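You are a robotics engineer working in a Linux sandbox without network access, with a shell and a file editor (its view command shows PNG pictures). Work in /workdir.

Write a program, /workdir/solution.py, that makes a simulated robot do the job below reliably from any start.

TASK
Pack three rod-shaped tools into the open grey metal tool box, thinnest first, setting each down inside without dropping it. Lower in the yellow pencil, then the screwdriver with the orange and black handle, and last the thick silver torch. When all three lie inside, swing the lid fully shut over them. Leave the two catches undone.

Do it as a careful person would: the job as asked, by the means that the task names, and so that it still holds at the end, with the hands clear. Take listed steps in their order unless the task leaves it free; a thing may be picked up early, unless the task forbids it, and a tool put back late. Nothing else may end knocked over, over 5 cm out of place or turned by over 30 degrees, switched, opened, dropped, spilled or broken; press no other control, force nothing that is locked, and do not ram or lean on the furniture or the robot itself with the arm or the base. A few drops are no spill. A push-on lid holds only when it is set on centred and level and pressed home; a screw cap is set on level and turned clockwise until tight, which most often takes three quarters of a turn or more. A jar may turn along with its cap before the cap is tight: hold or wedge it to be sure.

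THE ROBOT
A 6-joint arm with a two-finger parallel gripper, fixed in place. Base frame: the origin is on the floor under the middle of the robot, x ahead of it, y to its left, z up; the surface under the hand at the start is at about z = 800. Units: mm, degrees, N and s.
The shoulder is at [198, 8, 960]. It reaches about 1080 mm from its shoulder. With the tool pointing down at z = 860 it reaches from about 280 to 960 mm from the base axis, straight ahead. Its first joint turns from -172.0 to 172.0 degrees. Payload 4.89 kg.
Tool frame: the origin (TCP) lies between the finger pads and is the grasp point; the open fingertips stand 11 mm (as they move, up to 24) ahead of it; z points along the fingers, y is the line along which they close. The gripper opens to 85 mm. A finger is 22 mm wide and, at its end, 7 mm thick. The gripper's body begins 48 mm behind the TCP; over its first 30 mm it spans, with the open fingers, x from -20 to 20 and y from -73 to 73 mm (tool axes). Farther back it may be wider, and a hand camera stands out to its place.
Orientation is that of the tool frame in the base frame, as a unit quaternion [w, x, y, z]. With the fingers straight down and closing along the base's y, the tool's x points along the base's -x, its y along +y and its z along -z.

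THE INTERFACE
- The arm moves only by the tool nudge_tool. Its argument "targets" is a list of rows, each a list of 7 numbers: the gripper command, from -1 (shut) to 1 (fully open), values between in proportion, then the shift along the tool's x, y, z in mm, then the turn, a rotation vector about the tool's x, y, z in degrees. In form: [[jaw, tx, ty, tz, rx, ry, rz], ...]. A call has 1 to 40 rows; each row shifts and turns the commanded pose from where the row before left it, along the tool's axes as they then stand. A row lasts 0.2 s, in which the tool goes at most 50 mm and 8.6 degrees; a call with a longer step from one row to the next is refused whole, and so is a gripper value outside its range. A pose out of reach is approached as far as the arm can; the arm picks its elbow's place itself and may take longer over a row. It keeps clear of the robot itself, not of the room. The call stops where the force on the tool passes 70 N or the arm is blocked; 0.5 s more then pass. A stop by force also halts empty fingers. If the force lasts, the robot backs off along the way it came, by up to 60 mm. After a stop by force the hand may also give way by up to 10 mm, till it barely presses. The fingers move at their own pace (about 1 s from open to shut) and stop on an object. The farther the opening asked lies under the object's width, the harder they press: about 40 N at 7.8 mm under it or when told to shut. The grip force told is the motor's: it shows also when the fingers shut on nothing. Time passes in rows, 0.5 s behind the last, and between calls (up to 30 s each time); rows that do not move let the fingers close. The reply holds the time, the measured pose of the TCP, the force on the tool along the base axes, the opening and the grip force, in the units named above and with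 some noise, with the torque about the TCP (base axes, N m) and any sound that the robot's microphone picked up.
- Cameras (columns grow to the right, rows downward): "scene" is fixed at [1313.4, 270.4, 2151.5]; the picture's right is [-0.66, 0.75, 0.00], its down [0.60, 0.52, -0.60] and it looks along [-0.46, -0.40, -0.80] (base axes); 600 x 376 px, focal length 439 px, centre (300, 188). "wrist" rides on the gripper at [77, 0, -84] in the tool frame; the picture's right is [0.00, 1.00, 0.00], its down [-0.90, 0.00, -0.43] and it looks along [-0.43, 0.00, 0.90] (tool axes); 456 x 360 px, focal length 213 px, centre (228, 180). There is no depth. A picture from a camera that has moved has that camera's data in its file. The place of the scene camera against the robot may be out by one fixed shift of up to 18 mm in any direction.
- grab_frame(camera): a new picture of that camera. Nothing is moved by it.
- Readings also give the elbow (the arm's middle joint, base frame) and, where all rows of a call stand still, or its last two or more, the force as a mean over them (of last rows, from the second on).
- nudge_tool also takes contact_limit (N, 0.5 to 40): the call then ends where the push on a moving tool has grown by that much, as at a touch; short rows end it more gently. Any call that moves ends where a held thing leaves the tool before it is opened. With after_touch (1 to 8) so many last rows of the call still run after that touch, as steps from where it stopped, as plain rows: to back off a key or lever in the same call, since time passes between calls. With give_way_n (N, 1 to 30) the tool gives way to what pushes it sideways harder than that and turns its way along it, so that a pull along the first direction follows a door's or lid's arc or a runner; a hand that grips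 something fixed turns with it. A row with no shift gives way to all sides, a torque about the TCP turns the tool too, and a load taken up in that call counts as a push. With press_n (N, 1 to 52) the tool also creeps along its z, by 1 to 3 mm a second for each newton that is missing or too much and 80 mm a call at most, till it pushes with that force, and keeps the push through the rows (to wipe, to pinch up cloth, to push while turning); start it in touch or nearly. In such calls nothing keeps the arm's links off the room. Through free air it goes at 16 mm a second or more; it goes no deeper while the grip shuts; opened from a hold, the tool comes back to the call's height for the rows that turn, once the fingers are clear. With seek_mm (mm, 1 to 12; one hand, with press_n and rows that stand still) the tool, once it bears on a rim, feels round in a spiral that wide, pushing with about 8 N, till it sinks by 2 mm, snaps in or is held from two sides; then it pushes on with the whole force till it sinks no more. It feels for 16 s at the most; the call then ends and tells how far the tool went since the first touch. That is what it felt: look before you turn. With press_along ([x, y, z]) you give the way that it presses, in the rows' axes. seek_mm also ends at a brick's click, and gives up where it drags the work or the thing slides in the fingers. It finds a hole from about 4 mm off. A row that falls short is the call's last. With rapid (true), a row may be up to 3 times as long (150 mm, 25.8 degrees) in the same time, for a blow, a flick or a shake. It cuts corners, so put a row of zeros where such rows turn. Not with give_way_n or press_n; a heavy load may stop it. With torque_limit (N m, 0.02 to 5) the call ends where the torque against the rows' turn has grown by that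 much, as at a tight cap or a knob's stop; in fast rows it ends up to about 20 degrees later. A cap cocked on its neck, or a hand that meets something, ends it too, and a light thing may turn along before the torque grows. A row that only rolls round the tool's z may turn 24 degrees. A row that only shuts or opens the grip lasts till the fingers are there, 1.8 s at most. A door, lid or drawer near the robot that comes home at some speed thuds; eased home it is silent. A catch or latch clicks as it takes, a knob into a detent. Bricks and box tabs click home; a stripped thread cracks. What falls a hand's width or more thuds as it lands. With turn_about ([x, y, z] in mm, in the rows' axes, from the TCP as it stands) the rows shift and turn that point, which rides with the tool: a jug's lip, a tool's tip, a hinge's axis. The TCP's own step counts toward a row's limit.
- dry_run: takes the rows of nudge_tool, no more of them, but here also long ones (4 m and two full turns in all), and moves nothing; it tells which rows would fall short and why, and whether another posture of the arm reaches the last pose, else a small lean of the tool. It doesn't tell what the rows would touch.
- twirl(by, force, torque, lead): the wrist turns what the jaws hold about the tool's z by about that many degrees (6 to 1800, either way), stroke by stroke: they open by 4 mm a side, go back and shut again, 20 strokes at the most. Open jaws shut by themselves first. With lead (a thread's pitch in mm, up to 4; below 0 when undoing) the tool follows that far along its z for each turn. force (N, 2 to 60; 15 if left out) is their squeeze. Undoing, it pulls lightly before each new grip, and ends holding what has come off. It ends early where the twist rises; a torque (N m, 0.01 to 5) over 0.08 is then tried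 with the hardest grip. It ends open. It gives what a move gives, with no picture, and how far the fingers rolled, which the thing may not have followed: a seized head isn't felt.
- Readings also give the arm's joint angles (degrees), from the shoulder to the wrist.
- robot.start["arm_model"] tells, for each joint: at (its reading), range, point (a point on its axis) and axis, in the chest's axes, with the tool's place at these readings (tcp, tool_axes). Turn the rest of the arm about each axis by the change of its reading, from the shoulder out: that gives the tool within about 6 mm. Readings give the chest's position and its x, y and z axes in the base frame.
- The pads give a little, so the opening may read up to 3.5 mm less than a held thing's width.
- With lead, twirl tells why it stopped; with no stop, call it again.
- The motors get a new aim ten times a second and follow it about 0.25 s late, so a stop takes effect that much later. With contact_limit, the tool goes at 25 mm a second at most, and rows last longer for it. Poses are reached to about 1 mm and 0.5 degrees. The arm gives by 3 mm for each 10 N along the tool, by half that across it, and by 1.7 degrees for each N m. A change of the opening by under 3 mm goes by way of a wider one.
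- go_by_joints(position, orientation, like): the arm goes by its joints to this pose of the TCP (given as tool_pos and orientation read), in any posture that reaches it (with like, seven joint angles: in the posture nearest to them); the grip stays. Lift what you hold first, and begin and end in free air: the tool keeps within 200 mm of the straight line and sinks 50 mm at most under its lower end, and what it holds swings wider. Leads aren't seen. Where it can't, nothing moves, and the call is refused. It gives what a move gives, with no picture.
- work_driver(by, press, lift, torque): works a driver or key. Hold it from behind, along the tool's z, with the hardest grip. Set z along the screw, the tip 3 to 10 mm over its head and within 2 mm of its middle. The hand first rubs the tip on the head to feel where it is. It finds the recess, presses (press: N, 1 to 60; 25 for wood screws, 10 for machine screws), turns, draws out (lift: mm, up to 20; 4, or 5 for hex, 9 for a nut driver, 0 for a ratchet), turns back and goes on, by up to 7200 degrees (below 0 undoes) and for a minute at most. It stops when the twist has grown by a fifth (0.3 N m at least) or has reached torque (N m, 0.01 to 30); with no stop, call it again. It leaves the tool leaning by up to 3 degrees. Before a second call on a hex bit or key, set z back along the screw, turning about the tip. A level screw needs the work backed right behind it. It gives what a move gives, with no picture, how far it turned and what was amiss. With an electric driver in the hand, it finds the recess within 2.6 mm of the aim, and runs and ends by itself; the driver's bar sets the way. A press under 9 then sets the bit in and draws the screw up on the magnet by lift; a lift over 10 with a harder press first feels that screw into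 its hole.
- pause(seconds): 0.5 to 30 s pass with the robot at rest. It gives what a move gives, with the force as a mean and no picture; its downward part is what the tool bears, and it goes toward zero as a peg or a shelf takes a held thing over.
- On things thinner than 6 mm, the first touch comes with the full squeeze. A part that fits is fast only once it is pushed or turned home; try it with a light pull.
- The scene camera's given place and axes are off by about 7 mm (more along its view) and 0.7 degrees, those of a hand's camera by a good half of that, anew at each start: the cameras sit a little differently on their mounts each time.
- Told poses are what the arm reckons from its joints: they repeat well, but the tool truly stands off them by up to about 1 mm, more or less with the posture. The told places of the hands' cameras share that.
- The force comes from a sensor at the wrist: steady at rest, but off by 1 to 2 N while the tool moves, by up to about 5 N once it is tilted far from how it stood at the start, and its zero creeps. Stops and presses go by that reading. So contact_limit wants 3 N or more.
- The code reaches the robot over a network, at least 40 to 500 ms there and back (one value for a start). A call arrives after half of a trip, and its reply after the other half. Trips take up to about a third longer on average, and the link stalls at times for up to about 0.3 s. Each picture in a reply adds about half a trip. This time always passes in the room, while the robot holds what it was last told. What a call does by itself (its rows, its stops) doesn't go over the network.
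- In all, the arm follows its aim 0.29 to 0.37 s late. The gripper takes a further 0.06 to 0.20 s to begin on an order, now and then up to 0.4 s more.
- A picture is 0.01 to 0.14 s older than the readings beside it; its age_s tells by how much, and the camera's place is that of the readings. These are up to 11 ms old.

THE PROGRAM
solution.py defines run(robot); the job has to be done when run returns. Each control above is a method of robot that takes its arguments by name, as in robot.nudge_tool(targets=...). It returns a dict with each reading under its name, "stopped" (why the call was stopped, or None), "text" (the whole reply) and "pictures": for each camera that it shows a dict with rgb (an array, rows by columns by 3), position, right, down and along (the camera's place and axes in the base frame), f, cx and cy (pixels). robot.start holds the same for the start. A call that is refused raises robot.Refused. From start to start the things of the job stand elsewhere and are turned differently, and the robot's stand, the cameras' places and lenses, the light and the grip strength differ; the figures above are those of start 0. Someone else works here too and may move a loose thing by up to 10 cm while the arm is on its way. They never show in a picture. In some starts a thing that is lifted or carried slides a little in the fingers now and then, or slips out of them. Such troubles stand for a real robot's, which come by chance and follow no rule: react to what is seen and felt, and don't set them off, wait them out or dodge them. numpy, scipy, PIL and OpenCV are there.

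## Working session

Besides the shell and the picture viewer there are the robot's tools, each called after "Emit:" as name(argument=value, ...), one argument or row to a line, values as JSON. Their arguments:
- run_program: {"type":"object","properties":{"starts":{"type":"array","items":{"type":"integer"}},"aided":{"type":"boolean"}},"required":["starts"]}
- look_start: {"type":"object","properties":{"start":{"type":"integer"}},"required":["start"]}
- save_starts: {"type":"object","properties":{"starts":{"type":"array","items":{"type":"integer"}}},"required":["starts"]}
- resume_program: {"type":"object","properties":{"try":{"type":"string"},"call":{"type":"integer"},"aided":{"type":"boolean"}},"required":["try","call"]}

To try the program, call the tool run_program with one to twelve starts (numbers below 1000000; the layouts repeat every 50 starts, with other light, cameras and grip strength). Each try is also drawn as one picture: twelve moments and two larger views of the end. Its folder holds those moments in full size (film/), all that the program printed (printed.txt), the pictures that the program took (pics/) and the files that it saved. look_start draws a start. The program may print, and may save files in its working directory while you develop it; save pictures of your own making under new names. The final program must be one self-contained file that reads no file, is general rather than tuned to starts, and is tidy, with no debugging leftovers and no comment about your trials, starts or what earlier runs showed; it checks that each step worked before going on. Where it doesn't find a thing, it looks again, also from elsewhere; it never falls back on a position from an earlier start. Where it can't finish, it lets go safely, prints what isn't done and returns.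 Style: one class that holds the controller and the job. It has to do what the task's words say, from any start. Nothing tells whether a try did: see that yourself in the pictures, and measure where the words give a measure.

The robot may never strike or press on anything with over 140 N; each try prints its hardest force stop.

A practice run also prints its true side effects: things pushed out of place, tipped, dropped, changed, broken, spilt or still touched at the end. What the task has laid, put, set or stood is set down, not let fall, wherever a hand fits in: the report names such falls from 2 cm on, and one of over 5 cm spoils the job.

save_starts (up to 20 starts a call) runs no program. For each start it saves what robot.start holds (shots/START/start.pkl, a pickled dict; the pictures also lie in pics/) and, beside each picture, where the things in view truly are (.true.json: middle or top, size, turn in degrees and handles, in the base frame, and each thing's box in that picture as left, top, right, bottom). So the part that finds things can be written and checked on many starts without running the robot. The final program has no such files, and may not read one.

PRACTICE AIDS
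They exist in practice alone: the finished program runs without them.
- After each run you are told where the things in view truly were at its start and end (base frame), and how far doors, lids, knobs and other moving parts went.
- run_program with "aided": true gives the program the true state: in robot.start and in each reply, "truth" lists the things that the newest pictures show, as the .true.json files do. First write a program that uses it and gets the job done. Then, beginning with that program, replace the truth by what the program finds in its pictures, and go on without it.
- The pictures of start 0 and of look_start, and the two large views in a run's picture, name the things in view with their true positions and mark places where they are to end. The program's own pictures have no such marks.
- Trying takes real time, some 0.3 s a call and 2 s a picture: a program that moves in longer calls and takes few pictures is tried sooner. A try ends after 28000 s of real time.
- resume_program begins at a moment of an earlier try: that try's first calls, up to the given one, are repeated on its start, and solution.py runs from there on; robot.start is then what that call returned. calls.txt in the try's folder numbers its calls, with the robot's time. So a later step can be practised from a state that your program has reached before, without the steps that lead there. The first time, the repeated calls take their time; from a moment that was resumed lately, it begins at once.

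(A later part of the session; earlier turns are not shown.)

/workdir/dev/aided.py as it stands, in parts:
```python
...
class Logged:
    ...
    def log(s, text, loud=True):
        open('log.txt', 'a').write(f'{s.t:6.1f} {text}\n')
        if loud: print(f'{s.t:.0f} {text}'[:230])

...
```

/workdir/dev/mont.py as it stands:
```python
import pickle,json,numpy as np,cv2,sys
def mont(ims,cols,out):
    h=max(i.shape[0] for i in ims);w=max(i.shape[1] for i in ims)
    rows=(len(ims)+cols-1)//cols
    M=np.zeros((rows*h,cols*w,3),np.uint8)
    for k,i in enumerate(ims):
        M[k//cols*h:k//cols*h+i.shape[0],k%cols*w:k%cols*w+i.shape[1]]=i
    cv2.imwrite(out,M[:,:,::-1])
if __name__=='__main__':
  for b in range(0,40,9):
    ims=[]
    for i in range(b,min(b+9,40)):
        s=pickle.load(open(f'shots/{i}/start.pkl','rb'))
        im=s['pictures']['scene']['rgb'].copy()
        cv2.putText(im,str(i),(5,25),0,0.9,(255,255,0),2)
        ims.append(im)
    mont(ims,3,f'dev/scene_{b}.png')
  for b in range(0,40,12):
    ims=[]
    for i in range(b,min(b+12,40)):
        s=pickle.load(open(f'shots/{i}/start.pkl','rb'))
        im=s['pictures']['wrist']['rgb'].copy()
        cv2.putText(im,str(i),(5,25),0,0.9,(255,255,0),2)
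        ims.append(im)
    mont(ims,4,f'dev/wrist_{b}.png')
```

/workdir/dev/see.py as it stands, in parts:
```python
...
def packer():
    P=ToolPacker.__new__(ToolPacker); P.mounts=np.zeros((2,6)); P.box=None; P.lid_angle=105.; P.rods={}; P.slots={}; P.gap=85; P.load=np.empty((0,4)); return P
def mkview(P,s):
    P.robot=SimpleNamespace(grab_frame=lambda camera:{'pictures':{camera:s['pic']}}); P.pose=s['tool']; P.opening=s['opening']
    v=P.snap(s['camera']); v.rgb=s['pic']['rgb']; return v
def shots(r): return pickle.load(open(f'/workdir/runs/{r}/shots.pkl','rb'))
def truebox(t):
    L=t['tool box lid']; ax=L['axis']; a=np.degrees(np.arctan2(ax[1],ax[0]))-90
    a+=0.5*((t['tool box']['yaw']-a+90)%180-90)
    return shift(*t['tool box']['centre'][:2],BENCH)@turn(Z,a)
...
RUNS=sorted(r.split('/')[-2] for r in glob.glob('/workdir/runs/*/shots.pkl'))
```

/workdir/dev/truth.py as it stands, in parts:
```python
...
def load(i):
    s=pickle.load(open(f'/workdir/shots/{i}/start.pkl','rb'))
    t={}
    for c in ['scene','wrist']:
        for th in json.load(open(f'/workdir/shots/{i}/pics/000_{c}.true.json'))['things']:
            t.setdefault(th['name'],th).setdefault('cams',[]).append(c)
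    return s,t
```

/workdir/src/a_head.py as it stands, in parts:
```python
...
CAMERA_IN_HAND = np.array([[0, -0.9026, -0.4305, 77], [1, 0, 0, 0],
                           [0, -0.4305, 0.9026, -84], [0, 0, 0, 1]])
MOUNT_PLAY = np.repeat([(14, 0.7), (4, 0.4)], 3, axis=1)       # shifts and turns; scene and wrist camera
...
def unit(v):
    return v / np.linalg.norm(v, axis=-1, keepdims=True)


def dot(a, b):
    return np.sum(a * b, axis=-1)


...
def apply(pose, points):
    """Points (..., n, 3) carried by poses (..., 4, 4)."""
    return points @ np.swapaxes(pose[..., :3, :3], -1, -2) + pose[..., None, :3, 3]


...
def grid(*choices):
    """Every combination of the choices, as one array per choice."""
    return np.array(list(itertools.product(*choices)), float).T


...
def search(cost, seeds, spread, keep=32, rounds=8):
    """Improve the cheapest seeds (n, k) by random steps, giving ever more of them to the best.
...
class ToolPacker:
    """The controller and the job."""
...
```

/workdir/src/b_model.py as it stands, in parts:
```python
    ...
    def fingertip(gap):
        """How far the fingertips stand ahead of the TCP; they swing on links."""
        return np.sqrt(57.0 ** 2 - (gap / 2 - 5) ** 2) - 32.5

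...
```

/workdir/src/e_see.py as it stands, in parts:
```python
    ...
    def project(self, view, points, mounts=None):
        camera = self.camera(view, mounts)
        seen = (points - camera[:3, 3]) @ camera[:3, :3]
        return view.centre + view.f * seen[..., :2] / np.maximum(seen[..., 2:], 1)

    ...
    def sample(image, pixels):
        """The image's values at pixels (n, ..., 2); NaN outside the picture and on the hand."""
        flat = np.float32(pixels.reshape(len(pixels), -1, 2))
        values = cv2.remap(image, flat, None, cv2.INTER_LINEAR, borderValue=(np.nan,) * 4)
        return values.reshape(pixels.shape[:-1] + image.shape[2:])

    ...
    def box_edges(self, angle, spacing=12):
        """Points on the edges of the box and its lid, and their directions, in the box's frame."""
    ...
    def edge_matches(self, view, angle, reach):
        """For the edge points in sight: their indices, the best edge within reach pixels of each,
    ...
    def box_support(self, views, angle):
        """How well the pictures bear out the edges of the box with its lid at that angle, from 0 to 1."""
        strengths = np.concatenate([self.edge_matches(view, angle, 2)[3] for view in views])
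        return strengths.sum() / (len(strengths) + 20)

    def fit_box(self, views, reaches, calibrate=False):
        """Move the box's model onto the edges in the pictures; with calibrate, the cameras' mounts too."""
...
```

View /workdir/dev/v.png

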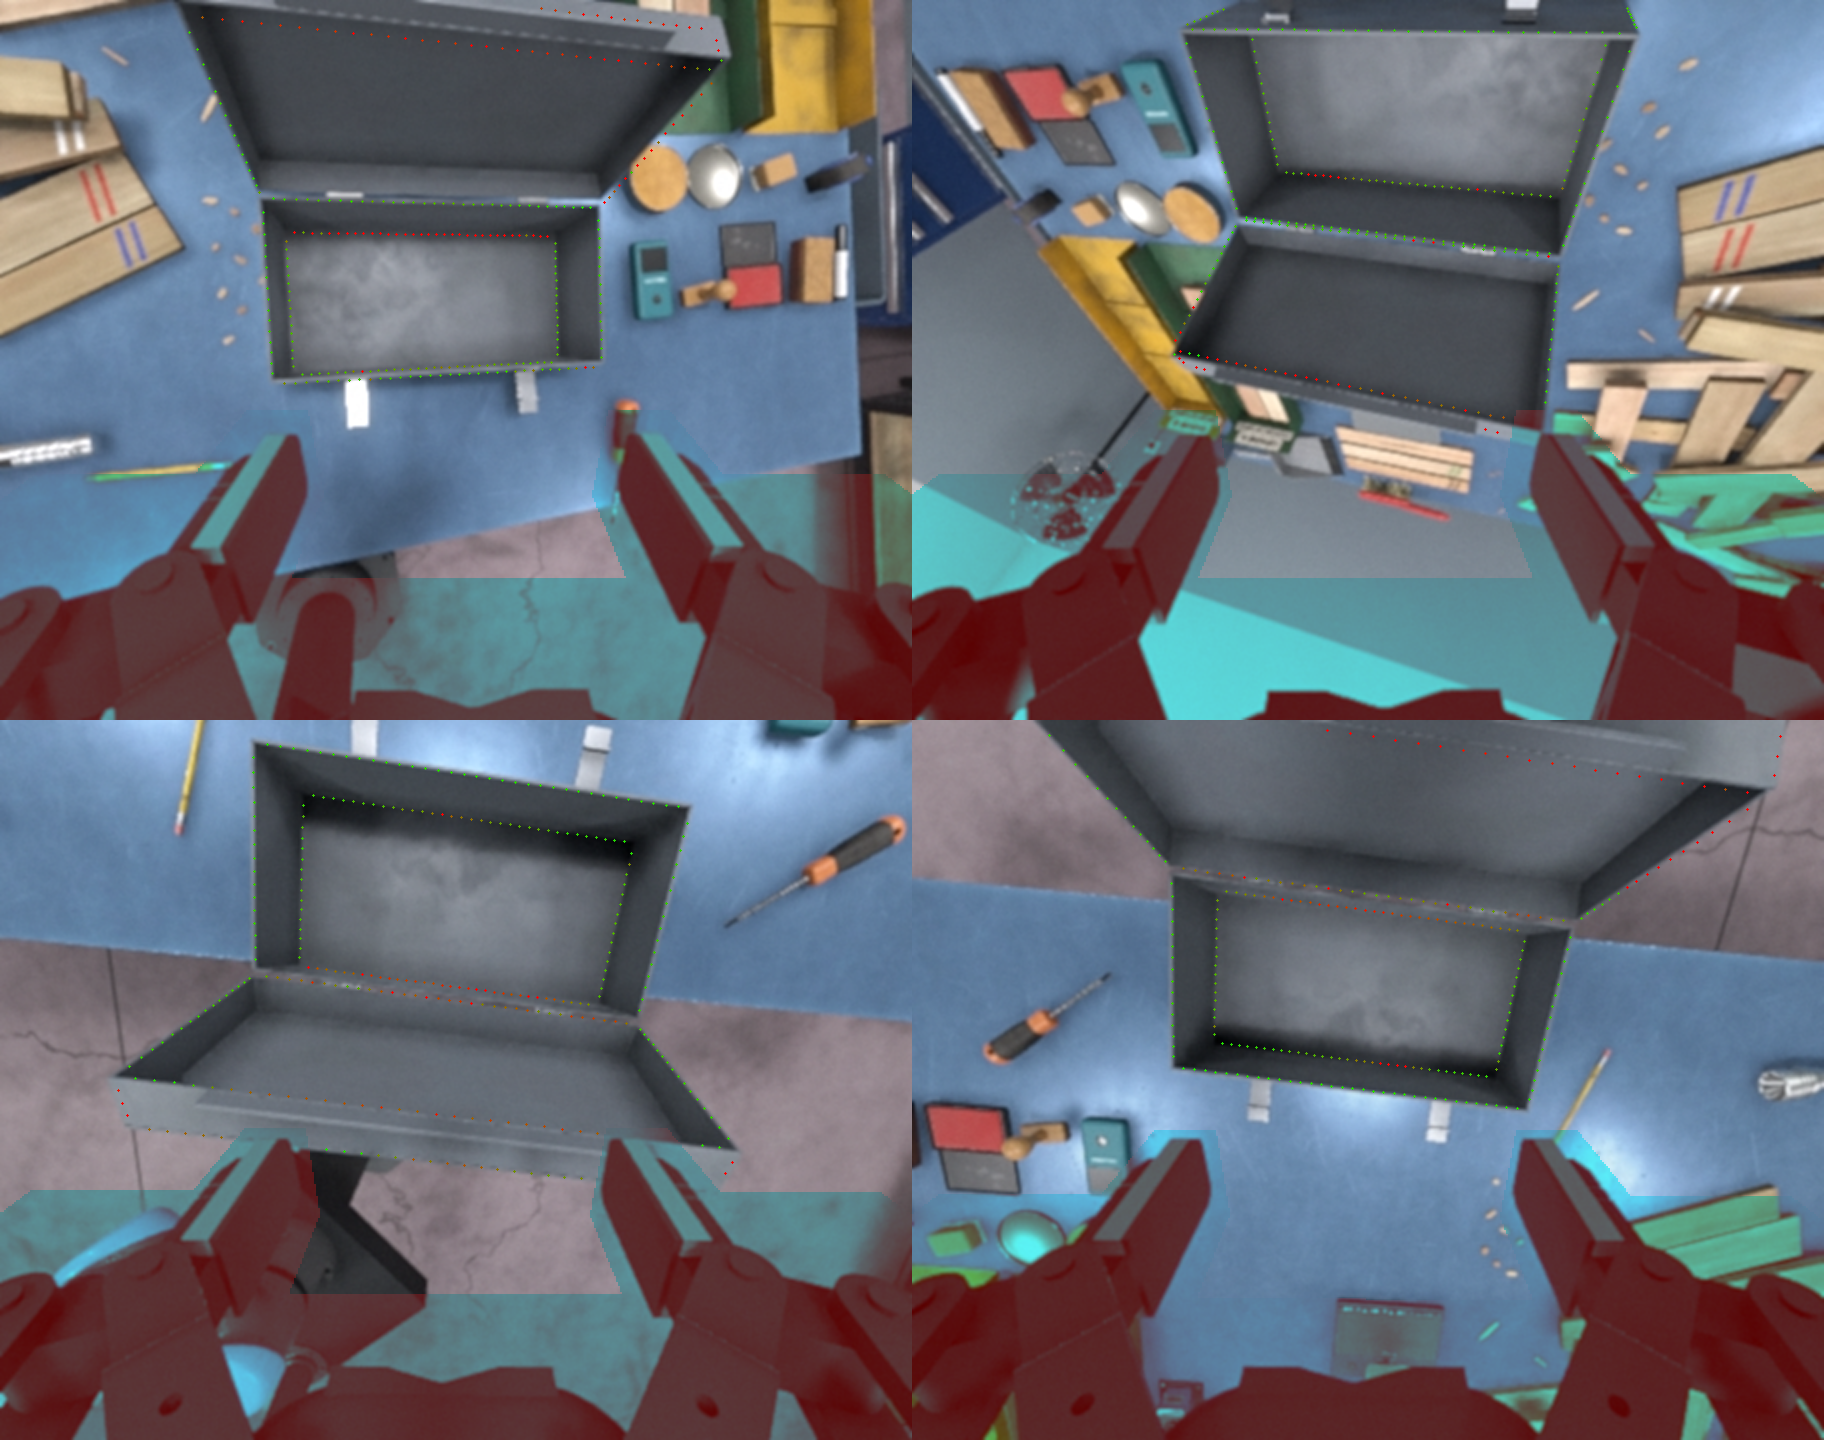

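```bash
cd /workdir/dev; cat > fing.py <<'E'
from see import *
ims=[]
for r in ['009_start6','010_start14','012_start50','012_start58','012_start66','010_start5']:
    S=shots(r); P=packer(); V=[mkview(P,s) for s in S[:7]]; T=truebox(next(s['truth'] for s in S if 'tool box lid' in s['truth'] and 'tool box' in s['truth']))
    P.box=T; P.fit_box(V[1:7],(8,5,3,2,2),True)
    v=V[5]; s=S[5]; k=4
    im=np.max([V[i].rgb for i in (1,2,3,5,6)],axis=0)
    im=cv2.resize(im,None,fx=k,fy=k,interpolation=cv2.INTER_CUBIC)
    g=s['opening']/2; tip=P.fingertip(s['opening'])
    for side in (1,-1):
        L=[((-11,g,tip),(11,g,tip)),((-11,g,tip),(-11,g,tip-37)),((11,g,tip),(11,g,tip-37)),((11,g+7,tip),(11,g+7,tip-37)),((11,g,tip),(11,g+7,tip)),((11,g,tip-37),(11,g+7,tip-37))]
        for a,b in L:
            px=P.project(v,apply(s['tool'],np.linspace(a,b,8)*(1,side,1)))
            for p in px: cv2.circle(im,tuple(np.int32(np.round((p+.5)*k-.5))),1,(255,255,0),-1)
    ims.append(im[190*k:320*k,70*k:386*k]); print(r,s['opening'],P.mounts[1].round(1))
mont(ims,2,'/workdir/dev/v.png')
E
python3 fing.py
```

```text
009_start6 85.1 [ 2.6  4.6 -3.8 -0.5  0.  -0.5]
010_start14 85.1 [4.2 7.5 6.7 0.2 0.  0. ]
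012_start50 85.2 [-0.6  0.1  2.8  0.  -0.1  0.3]
012_start58 85.1 [-3.7 -3.3 -9.5 -0.1  0.1  0. ]
012_start66 85.2 [-0.6  6.3 -1.5  0.1  0.1 -0.1]
010_start5 85.3 [  2.3  -1.5 -10.6   0.2   0.2  -0.2]
```

View /workdir/dev/v.png

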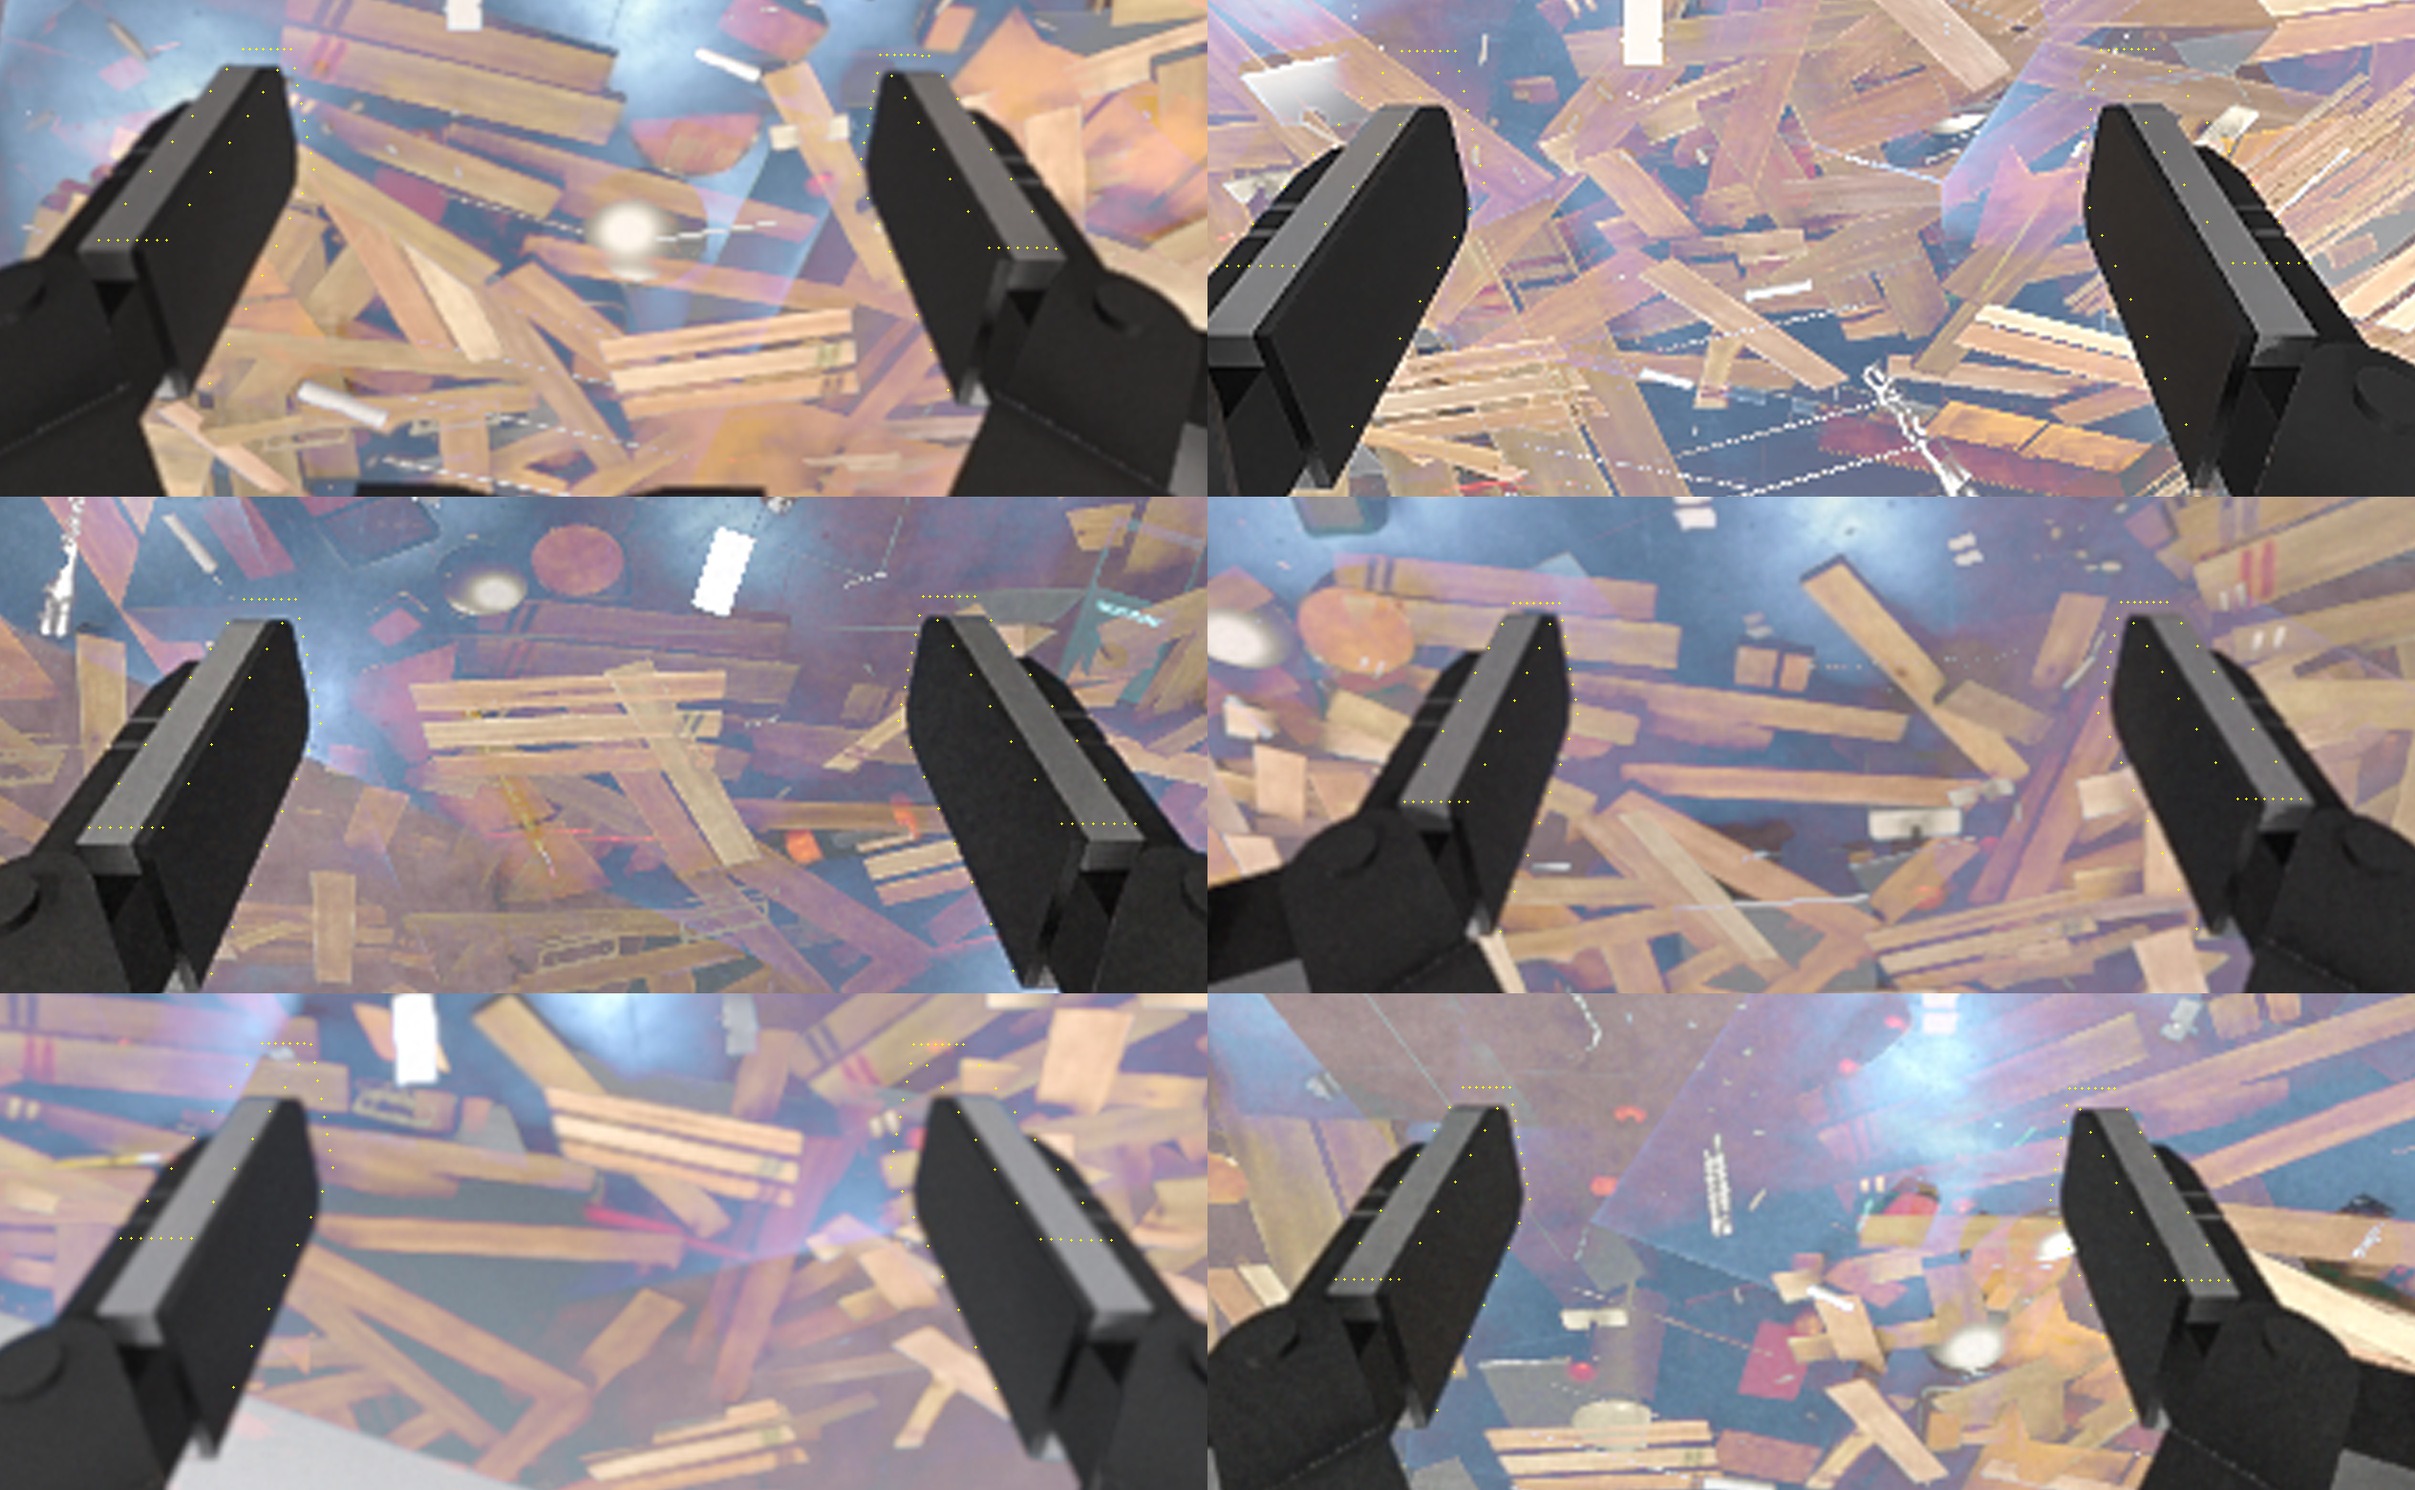

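```bash
cd /workdir/dev; cat > fing2.py <<'E'
from see import *
def lines(g,tip,w,t):
    L=[((w,g+1,tip),(w,g+t-1,tip),4),((w-3,g,tip),(2-w,g,tip),4),((-w,g,tip-3),(-w,g,tip-30),6),((w,g+t,tip-1),(w,g+t,tip-6),2)]
    pts=np.vstack([np.linspace(a,b,n) for a,b,n in L]); d=np.vstack([[unit(np.subtract(b,a))]*n for a,b,n in L])
    return np.vstack([pts,pts*(1,-1,1)]),np.vstack([d,d*(1,-1,1)])
data=[]
for r in RUNS:
    S=shots(r); P=packer(); V=[mkview(P,s) for s in S[:7]]; T=truebox(next(s['truth'] for s in S if 'tool box lid' in s['truth'] and 'tool box' in s['truth']))
    P.box=T; pts=apply(T,P.box_edges(105)[0]); W=[V[i] for i in (1,2,3,5,6)]
    best=None
    for init in [(0,0,0),(0,5,0),(0,-5,0),(0,0,-6),(0,0,6)]:
        P.mounts=np.zeros((2,6)); P.mounts[1,:3]=init
        for reach in (8,5,3,2,2):
            M=[P.edge_matches(v,105,reach) for v in W]
            f=lambda m:np.concatenate([0.6*st*np.arctan(dot(P.project(v,pts[se],[m,m])-fo,ac)/(0.3*reach)) for v,(se,fo,ac,st) in zip(W,M)]+[m/MOUNT_PLAY[1]])
            P.mounts[1]=least_squares(f,P.mounts[1]).x
        sup=P.box_support(W,105)
        if best is None or sup>best[0]: best=(sup,P.mounts.copy())
    P.mounts=best[1]
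    im=np.log(np.max([v.rgb for v in W],axis=0).mean(axis=2)+6).astype(np.float32)
    p,d=lines(42.55,9,11,7); tool=S[5]['tool']; v=V[5]
    px=P.project(v,apply(tool,p)); ac=unit(P.project(v,apply(tool,p+d))-px)[:,::-1]*(1,-1)
    st=np.arange(-9,9.1,.25); prof=P.sample(im,px[:,None]+st[:,None]*ac[:,None]); lin=np.exp(prof); c=abs(lin[:,4:]-lin[:,:-4])*0+abs(prof[:,4:]-prof[:,:-4]); off=st[2:-2][c.argmax(1)]
    found=px+off[:,None]*ac
    data.append((P,v,tool,found,ac))
    print(r,f'{best[0]:.2f}',P.mounts[1].round(1),v.f,(np.linalg.inv(tool)@v.told)[:3,3].round(1),[round(float(np.median(off[a:b])),1) for a,b in ((0,4),(4,8),(8,14),(14,16),(16,20),(20,24),(24,30),(30,32))])
def res(q): return np.concatenate([dot(P.project(v,apply(tool,lines(*q)[0]))-fo,ac) for P,v,tool,fo,ac in data])
o=least_squares(res,[42.55,9,11,7],loss='cauchy'); print(o.x,np.median(abs(o.fun)))
E
OMP_NUM_THREADS=1 python3 fing2.py
```

```text
009_start6 0.64 [ 1.   2.1 -6.8 -0.7  0.3 -0.5] 212.8 [ 76.5  -0.3 -84.1] [-2.8, 0.1, 1.8, -6.5, 1.8, -5.8, -7.9, 1.1]
010_start14 0.75 [ 3.5  2.8  6.5 -0.2  0.   0. ] 212.8 [ 76.9   0.2 -84.4] [-5.5, -0.8, -2.0, -4.1, 6.0, -3.9, -3.0, 7.1]
010_start20 0.56 [ 1.8  2.3 -4.1 -0.6 -0.1 -0. ] 212.8 [ 76.2  -0.4 -84.5] [-1.0, 2.5, 3.6, -5.9, 2.8, -4.1, -5.0, 4.0]
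010_start3 0.64 [-1.1  0.4  2.5 -0.4  0.2 -0.2] 212.8 [ 77.    1.  -84.1] [-2.2, -1.1, -0.2, -1.0, 3.1, -3.1, -4.2, 5.6]
010_start38 0.64 [ 1.6  1.6 -9.5 -0.1  0.2  0.6] 212.8 [ 76.5  -0.2 -84.4] [-7.0, 3.0, 1.0, -1.9, 6.1, -3.2, -0.5, 8.2]
010_start5 0.63 [  2.4   3.8 -11.    0.6   0.2  -0.2] 212.8 [ 76.6   0.2 -84.1] [-6.8, 3.1, -1.0, 0.8, -1.5, -2.4, 2.6, 2.5]
010_start9 0.74 [-4.8 10.3 -4.8  0.3  0.3 -0.3] 212.8 [ 76.3  -0.5 -83.1] [-1.0, 2.2, -3.0, -3.1, 4.6, 0.1, 4.4, 8.0]
012_start50 0.72 [-0.9  5.9  3.3  0.5 -0.1  0.3] 212.8 [ 76.8  -0.  -83.8] [-6.2, 1.0, -4.9, -8.5, -1.5, -3.1, 2.4, -3.9]
012_start51 0.64 [-5.   3.6 -8.7  0.4  0.1 -0.5] 212.8 [ 77.2   0.6 -84.2] [-4.6, 2.9, -0.2, -1.1, 8.2, -0.5, 2.1, 2.1]
012_start52 0.62 [ 7.3  1.8 -1.8  0.4 -0.2 -0.1] 212.8 [ 76.6  -0.9 -84.6] [-4.2, 6.8, 7.4, -5.9, 3.8, 3.8, 4.1, 4.4]
012_start54 0.67 [-5.1  4.1  0.2 -0.   0.1 -0.3] 212.8 [ 77.3   0.1 -83.9] [-2.8, -2.5, -0.6, -8.5, 1.0, -3.6, -5.4, 4.4]
012_start57 0.60 [-0.7 -3.7 -0.1 -0.2 -0.3 -0.1] 212.8 [ 77.1  -0.2 -84.5] [0.2, 3.2, 5.9, -2.0, -0.6, -1.6, -4.1, 4.0]
012_start58 0.61 [ -4.3   1.5 -11.1   0.3   0.2  -0.1] 212.8 [ 76.9  -1.4 -84.2] [-8.5, 3.5, 0.0, 3.9, 7.9, -2.2, 0.4, -1.4]
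012_start60 0.60 [ 0.1 -4.2 -3.4 -0.3 -0.1 -0.2] 212.8 [ 77.4   0.5 -84.2] [0.0, -5.8, -4.0, -4.4, 0.8, -6.5, -8.5, 1.0]
012_start61 0.64 [-1.2  1.9 -5.6  0.4  0.1  0.5] 212.8 [ 77.2   0.5 -84.1] [-4.5, 3.4, 3.8, -5.4, 2.5, 2.2, 2.0, -1.4]
012_start62 0.71 [-1.4  1.  -4.  -0.1 -0.3 -0.2] 212.8 [ 76.6   0.3 -84.2] [-3.5, 1.2, 1.0, -8.2, 3.8, 0.4, 0.4, 3.0]
012_start63 0.68 [-8.   2.5 -2.  -0.1 -0.   0.1] 212.8 [ 76.3   0.5 -84. ] [-2.8, -2.6, -1.5, -2.6, 2.5, -1.1, -2.0, 8.0]
012_start65 0.59 [ 0.2  2.6 -3.  -0.3 -0.4 -0. ] 212.8 [ 77.1  -0.1 -83.9] [-4.0, 4.2, 3.8, -6.0, 2.8, -1.0, -1.5, 8.2]
012_start66 0.59 [-1.   5.   1.2 -0.3  0.2 -0.1] 212.8 [ 76.7  -0.7 -84.1] [0.2, 3.9, -0.5, -2.4, 0.2, -2.6, 1.6, 4.8]
[42.69638408  5.68767885 11.42896847  3.26469122] 2.1452876617186325
```

```bash
cd /workdir/dev; cat > fing3.py <<'E'
from see import *
from multiprocessing import Pool
def pad(g,tip,w,ch):
    # outline of the dark inner face, as pairs of points just inside and outside
    poly=np.array([(w,g,tip-34),(w,g,tip-ch),(w-ch,g,tip),(ch-w,g,tip),(-w,g,tip-ch),(-w,g,tip-34)])
    return poly
def calib(pic,geo=(42.55,9,11,0)):
    g,tip,w,_=geo
    im=np.log(cv2.GaussianBlur(np.float32(pic['rgb']),(0,0),0.6).mean(axis=2)+6)
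    L=[((w,g,tip-4),(w,g,tip-32)),((w-2,g,tip),(2-w,g,tip)),((-w,g,tip-3),(-w,g,tip-32)),((w,g+1,tip),(w,g+5,tip))]
    out=np.array([(0,0.8,0),(0,0,1.2),(-1.6,0,0),(0,0,1.4)])*1.0
    p=np.stack([np.linspace(a,b,6) for a,b in L]); pts=np.stack([p-out[:,None],p+out[:,None]]); pts[0,0]=p[0]-(1.8,0,0)
    pts=np.concatenate([pts,pts*(1,-1,1)],axis=1).reshape(2,-1,3)
    seen=apply(np.linalg.inv(CAMERA_IN_HAND),pts)
    def cost(*t):
        q=seen-np.transpose(t)[:,None,None]
        v=ToolPacker.sample(im,np.array([pic['cx'],pic['cy']])-.5+pic['f']*q[...,:2]/q[...,2:])
        return -np.tanh(v[:,1]-v[:,0]).mean(axis=1)
    b,c=search(cost,grid(*[np.arange(-14,14.1,1.5)]*3).T,(1,1,1),keep=8)
    return b[0],-c[0]
def one(i):
    s=pickle.load(open(f'/workdir/shots/{i}/start.pkl','rb')); return calib(s['pictures']['wrist'])
if __name__=='__main__':
    R=Pool(2).map(one,range(60)); T=np.array([r[0] for r in R]); print(T.mean(0).round(2),T.std(0).round(2),abs(T).max(0),np.sort([r[1] for r in R]).round(2)[[0,1,2,30,-1]])
    for r in RUNS:
        S=shots(r); R=[calib(S[k]['pic']) for k in (1,2,3,5,6)]; T=np.array([x[0] for x in R]); print(r,np.median(T,0).round(1),np.ptp(T,axis=0).round(1),np.round([x[1] for x in R],2))
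E
OMP_NUM_THREADS=1 python3 fing3.py
```

```text
[-0.35  2.5  -0.01] [3.07 2.16 4.76] [ 7.1718462   6.87663428 10.64869099] [0.33 0.35 0.36 0.42 0.53]
009_start6 [ 3.3  7.4 -0.3] [ 3.6  0.8 13.2] [0.44 0.36 0.33 0.42 0.48]
010_start14 [4.8 3.7 8.8] [0.2 2.7 4.7] [0.42 0.43 0.44 0.46 0.45]
010_start20 [1.7 6.4 2.3] [0.2 2.2 4.6] [0.41 0.39 0.4  0.34 0.46]
010_start3 [1.6 3.  4.6] [ 3.5  2.  10.5] [0.49 0.36 0.4  0.51 0.46]
010_start38 [ 1.2  1.8 -3.3] [0.3 2.5 5.4] [0.4  0.42 0.43 0.47 0.46]
010_start5 [ 3.1 -0.  -7.1] [0.2 2.9 5.7] [0.37 0.35 0.43 0.45 0.42]
010_start9 [-5.1  6.2 -2.7] [0.2 1.2 1.6] [0.41 0.39 0.41 0.51 0.33]
012_start50 [-0.6  1.3  5.2] [0.2 2.7 5.5] [0.45 0.42 0.38 0.49 0.4 ]
012_start51 [-4.2  0.7 -6.4] [0.1 0.9 0.9] [0.43 0.41 0.35 0.46 0.45]
012_start52 [2.9 3.1 0.5] [0.1 2.4 5.3] [0.35 0.42 0.45 0.42 0.39]
012_start54 [-2.8  6.1  2.8] [0.2 1.9 4.2] [0.42 0.35 0.47 0.46 0.44]
012_start57 [-2.1  1.7  5.2] [0.7 1.7 5.4] [0.36 0.46 0.43 0.48 0.5 ]
012_start58 [-4.7 -0.5 -6.6] [0.1 2.  4.7] [0.45 0.42 0.37 0.48 0.4 ]
012_start60 [ 4.4 -0.2 -1.9] [0.5 3.2 4.1] [0.37 0.35 0.37 0.44 0.47]
012_start61 [-2.8  2.7 -3.3] [0.3 2.3 5.3] [0.33 0.36 0.41 0.45 0.41]
012_start62 [-1.7  2.1 -2.5] [0.4 2.5 4.8] [0.36 0.42 0.43 0.44 0.38]
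012_start63 [-6.4  4.9 -2.1] [0.1 2.8 5.9] [0.43 0.37 0.38 0.44 0.45]
012_start65 [-1.3  3.5  2.8] [0.3 2.9 5.4] [0.4  0.38 0.42 0.46 0.46]
012_start66 [-1.9  3.   5.5] [0.1 2.  4.8] [0.36 0.44 0.38 0.44 0.43]
```

```bash
cd /workdir/dev; cat > fing3.py <<'E'
from see import *
from multiprocessing import Pool
def calib(pics,g=42.55,tip=9,w=11):
    pic=pics[0]
    im=cv2.GaussianBlur(np.float32(np.max([p['rgb'] for p in pics],axis=0)).mean(axis=2),(0,0),1.0)
    edge=np.vstack([np.linspace((w-3,g,tip),(3-w,g,tip),10),np.linspace((-w,g,tip-4),(-w,g,tip-30),10)])
    pts=edge+np.array([0,0.4,0])*np.array([1,-1])[:,None,None]
    pts=np.concatenate([pts,pts*(1,-1,1)],axis=1)
    seen=apply(np.linalg.inv(CAMERA_IN_HAND),pts)
    def cost(*t):
        q=seen-np.transpose(t)[:,None,None]
        v=ToolPacker.sample(im,np.array([pic['cx'],pic['cy']])-.5+pic['f']*q[...,:2]/q[...,2:])
        dark=ToolPacker.sample(im,np.array([pic['cx'],pic['cy']])-.5+pic['f']*q[:,:1,:,:2]/q[:,:1,:,2:]+np.sign(pts[0,:,1:2])*(3,0))
        return -(np.tanh((v[:,1]-v[:,0])/60)*(dark[:,0]<60)).mean(axis=1)
    b,c=search(cost,grid(*[np.arange(-15,15.1,1.5)]*3).T,(1,1,1),keep=16)
    return b[0],-c[0]
def one(i):
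    s=pickle.load(open(f'/workdir/shots/{i}/start.pkl','rb')); return calib([s['pictures']['wrist']])
if __name__=='__main__':
    R=Pool(2).map(one,range(60)); T=np.array([r[0] for r in R]); print(T.mean(0).round(2),T.std(0).round(2),abs(T).max(0),np.sort([r[1] for r in R]).round(2)[[0,1,2,30,-1]])
    for r in RUNS:
        S=shots(r); R=[calib([S[k]['pic']]) for k in (1,2,3,5,6)]; T=np.array([x[0] for x in R]); print(r,calib([S[k]['pic'] for k in (1,2,3)])[0].round(1),np.median(T,0).round(1),np.ptp(T,axis=0).round(1),np.round([x[1] for x in R],2))
E
OMP_NUM_THREADS=1 python3 fing3.py
```

```text
[-0.35  1.65 -1.35] [3.1  2.02 4.76] [ 7.24820917  5.99805511 11.39460427] [0.32 0.32 0.39 0.49 0.61]
009_start6 [ 3.3  6.7 -1.5] [ 3.3  6.8 -1.6] [0.9 1.5 2.9] [0.6  0.43 0.26 0.45 0.61]
010_start14 [4.8 2.9 7.9] [4.8 2.9 7.7] [0.1 0.3 0.3] [0.57 0.64 0.74 0.58 0.51]
010_start20 [1.7 5.7 1. ] [1.7 6.  0.7] [0.2 0.3 0.6] [0.52 0.42 0.43 0.3  0.6 ]
010_start3 [1.6 2.  3.5] [1.6 2.1 3.3] [1.3 1.1 4.3] [0.64 0.31 0.47 0.67 0.57]
010_start38 [ 1.3  1.5 -5.5] [ 1.3  1.6 -5.6] [0.1 0.1 0.8] [0.37 0.59 0.52 0.61 0.51]
010_start5 [ 3.1 -1.2 -8.1] [ 3.1 -1.3 -8.2] [0.1 0.5 0.4] [0.43 0.4  0.49 0.58 0.56]
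010_start9 [-5.2  5.2 -3.7] [-5.2  5.1 -3.6] [0.1 0.3 0.3] [0.61 0.44 0.51 0.61 0.53]
012_start50 [-0.6  0.3  4.4] [-0.7  0.3  4.2] [0.1 0.6 0.5] [0.51 0.42 0.35 0.63 0.44]
012_start51 [-4.4 -0.6 -7.5] [-4.3 -0.4 -7.3] [0.2 0.4 0.6] [0.46 0.43 0.41 0.53 0.58]
012_start52 [ 2.9  1.9 -0.2] [ 2.9  1.8 -0.2] [0.3 0.3 0.6] [0.42 0.54 0.64 0.46 0.54]
012_start54 [-2.9  5.3  1.9] [-2.9  5.4  2. ] [0.2 0.5 0.6] [0.57 0.48 0.64 0.63 0.29]
012_start57 [-2.2  0.4  4.2] [-2.2  0.6  4.2] [0.1 0.2 0.3] [0.44 0.56 0.69 0.54 0.66]
012_start58 [-4.7 -1.7 -7.9] [-4.7 -1.6 -7.9] [0.1 0.3 0.2] [0.45 0.47 0.33 0.55 0.5 ]
012_start60 [ 4.4 -1.6 -2.8] [ 4.4 -1.5 -3.1] [0.2 0.5 0.8] [0.32 0.29 0.45 0.58 0.57]
012_start61 [-2.8  1.6 -4.5] [-2.8  1.6 -4.5] [0.2 0.9 0.3] [0.32 0.52 0.62 0.63 0.55]
012_start62 [-1.8  1.1 -3.3] [-1.8  1.3 -3.4] [0.1 0.4 0.6] [0.4  0.56 0.54 0.53 0.42]
012_start63 [-6.6  3.4 -2.8] [-6.5  3.6 -2.8] [0.1 0.2 0.1] [0.52 0.42 0.46 0.59 0.54]
012_start65 [-1.5  3.7  0.4] [-1.5  3.6  0.4] [0.1 0.4 0.3] [0.46 0.56 0.59 0.64 0.58]
012_start66 [-1.9  2.1  3.8] [-1.9  2.6  3.8] [0.1 0.7 0.4] [0.38 0.51 0.36 0.48 0.4 ]
```

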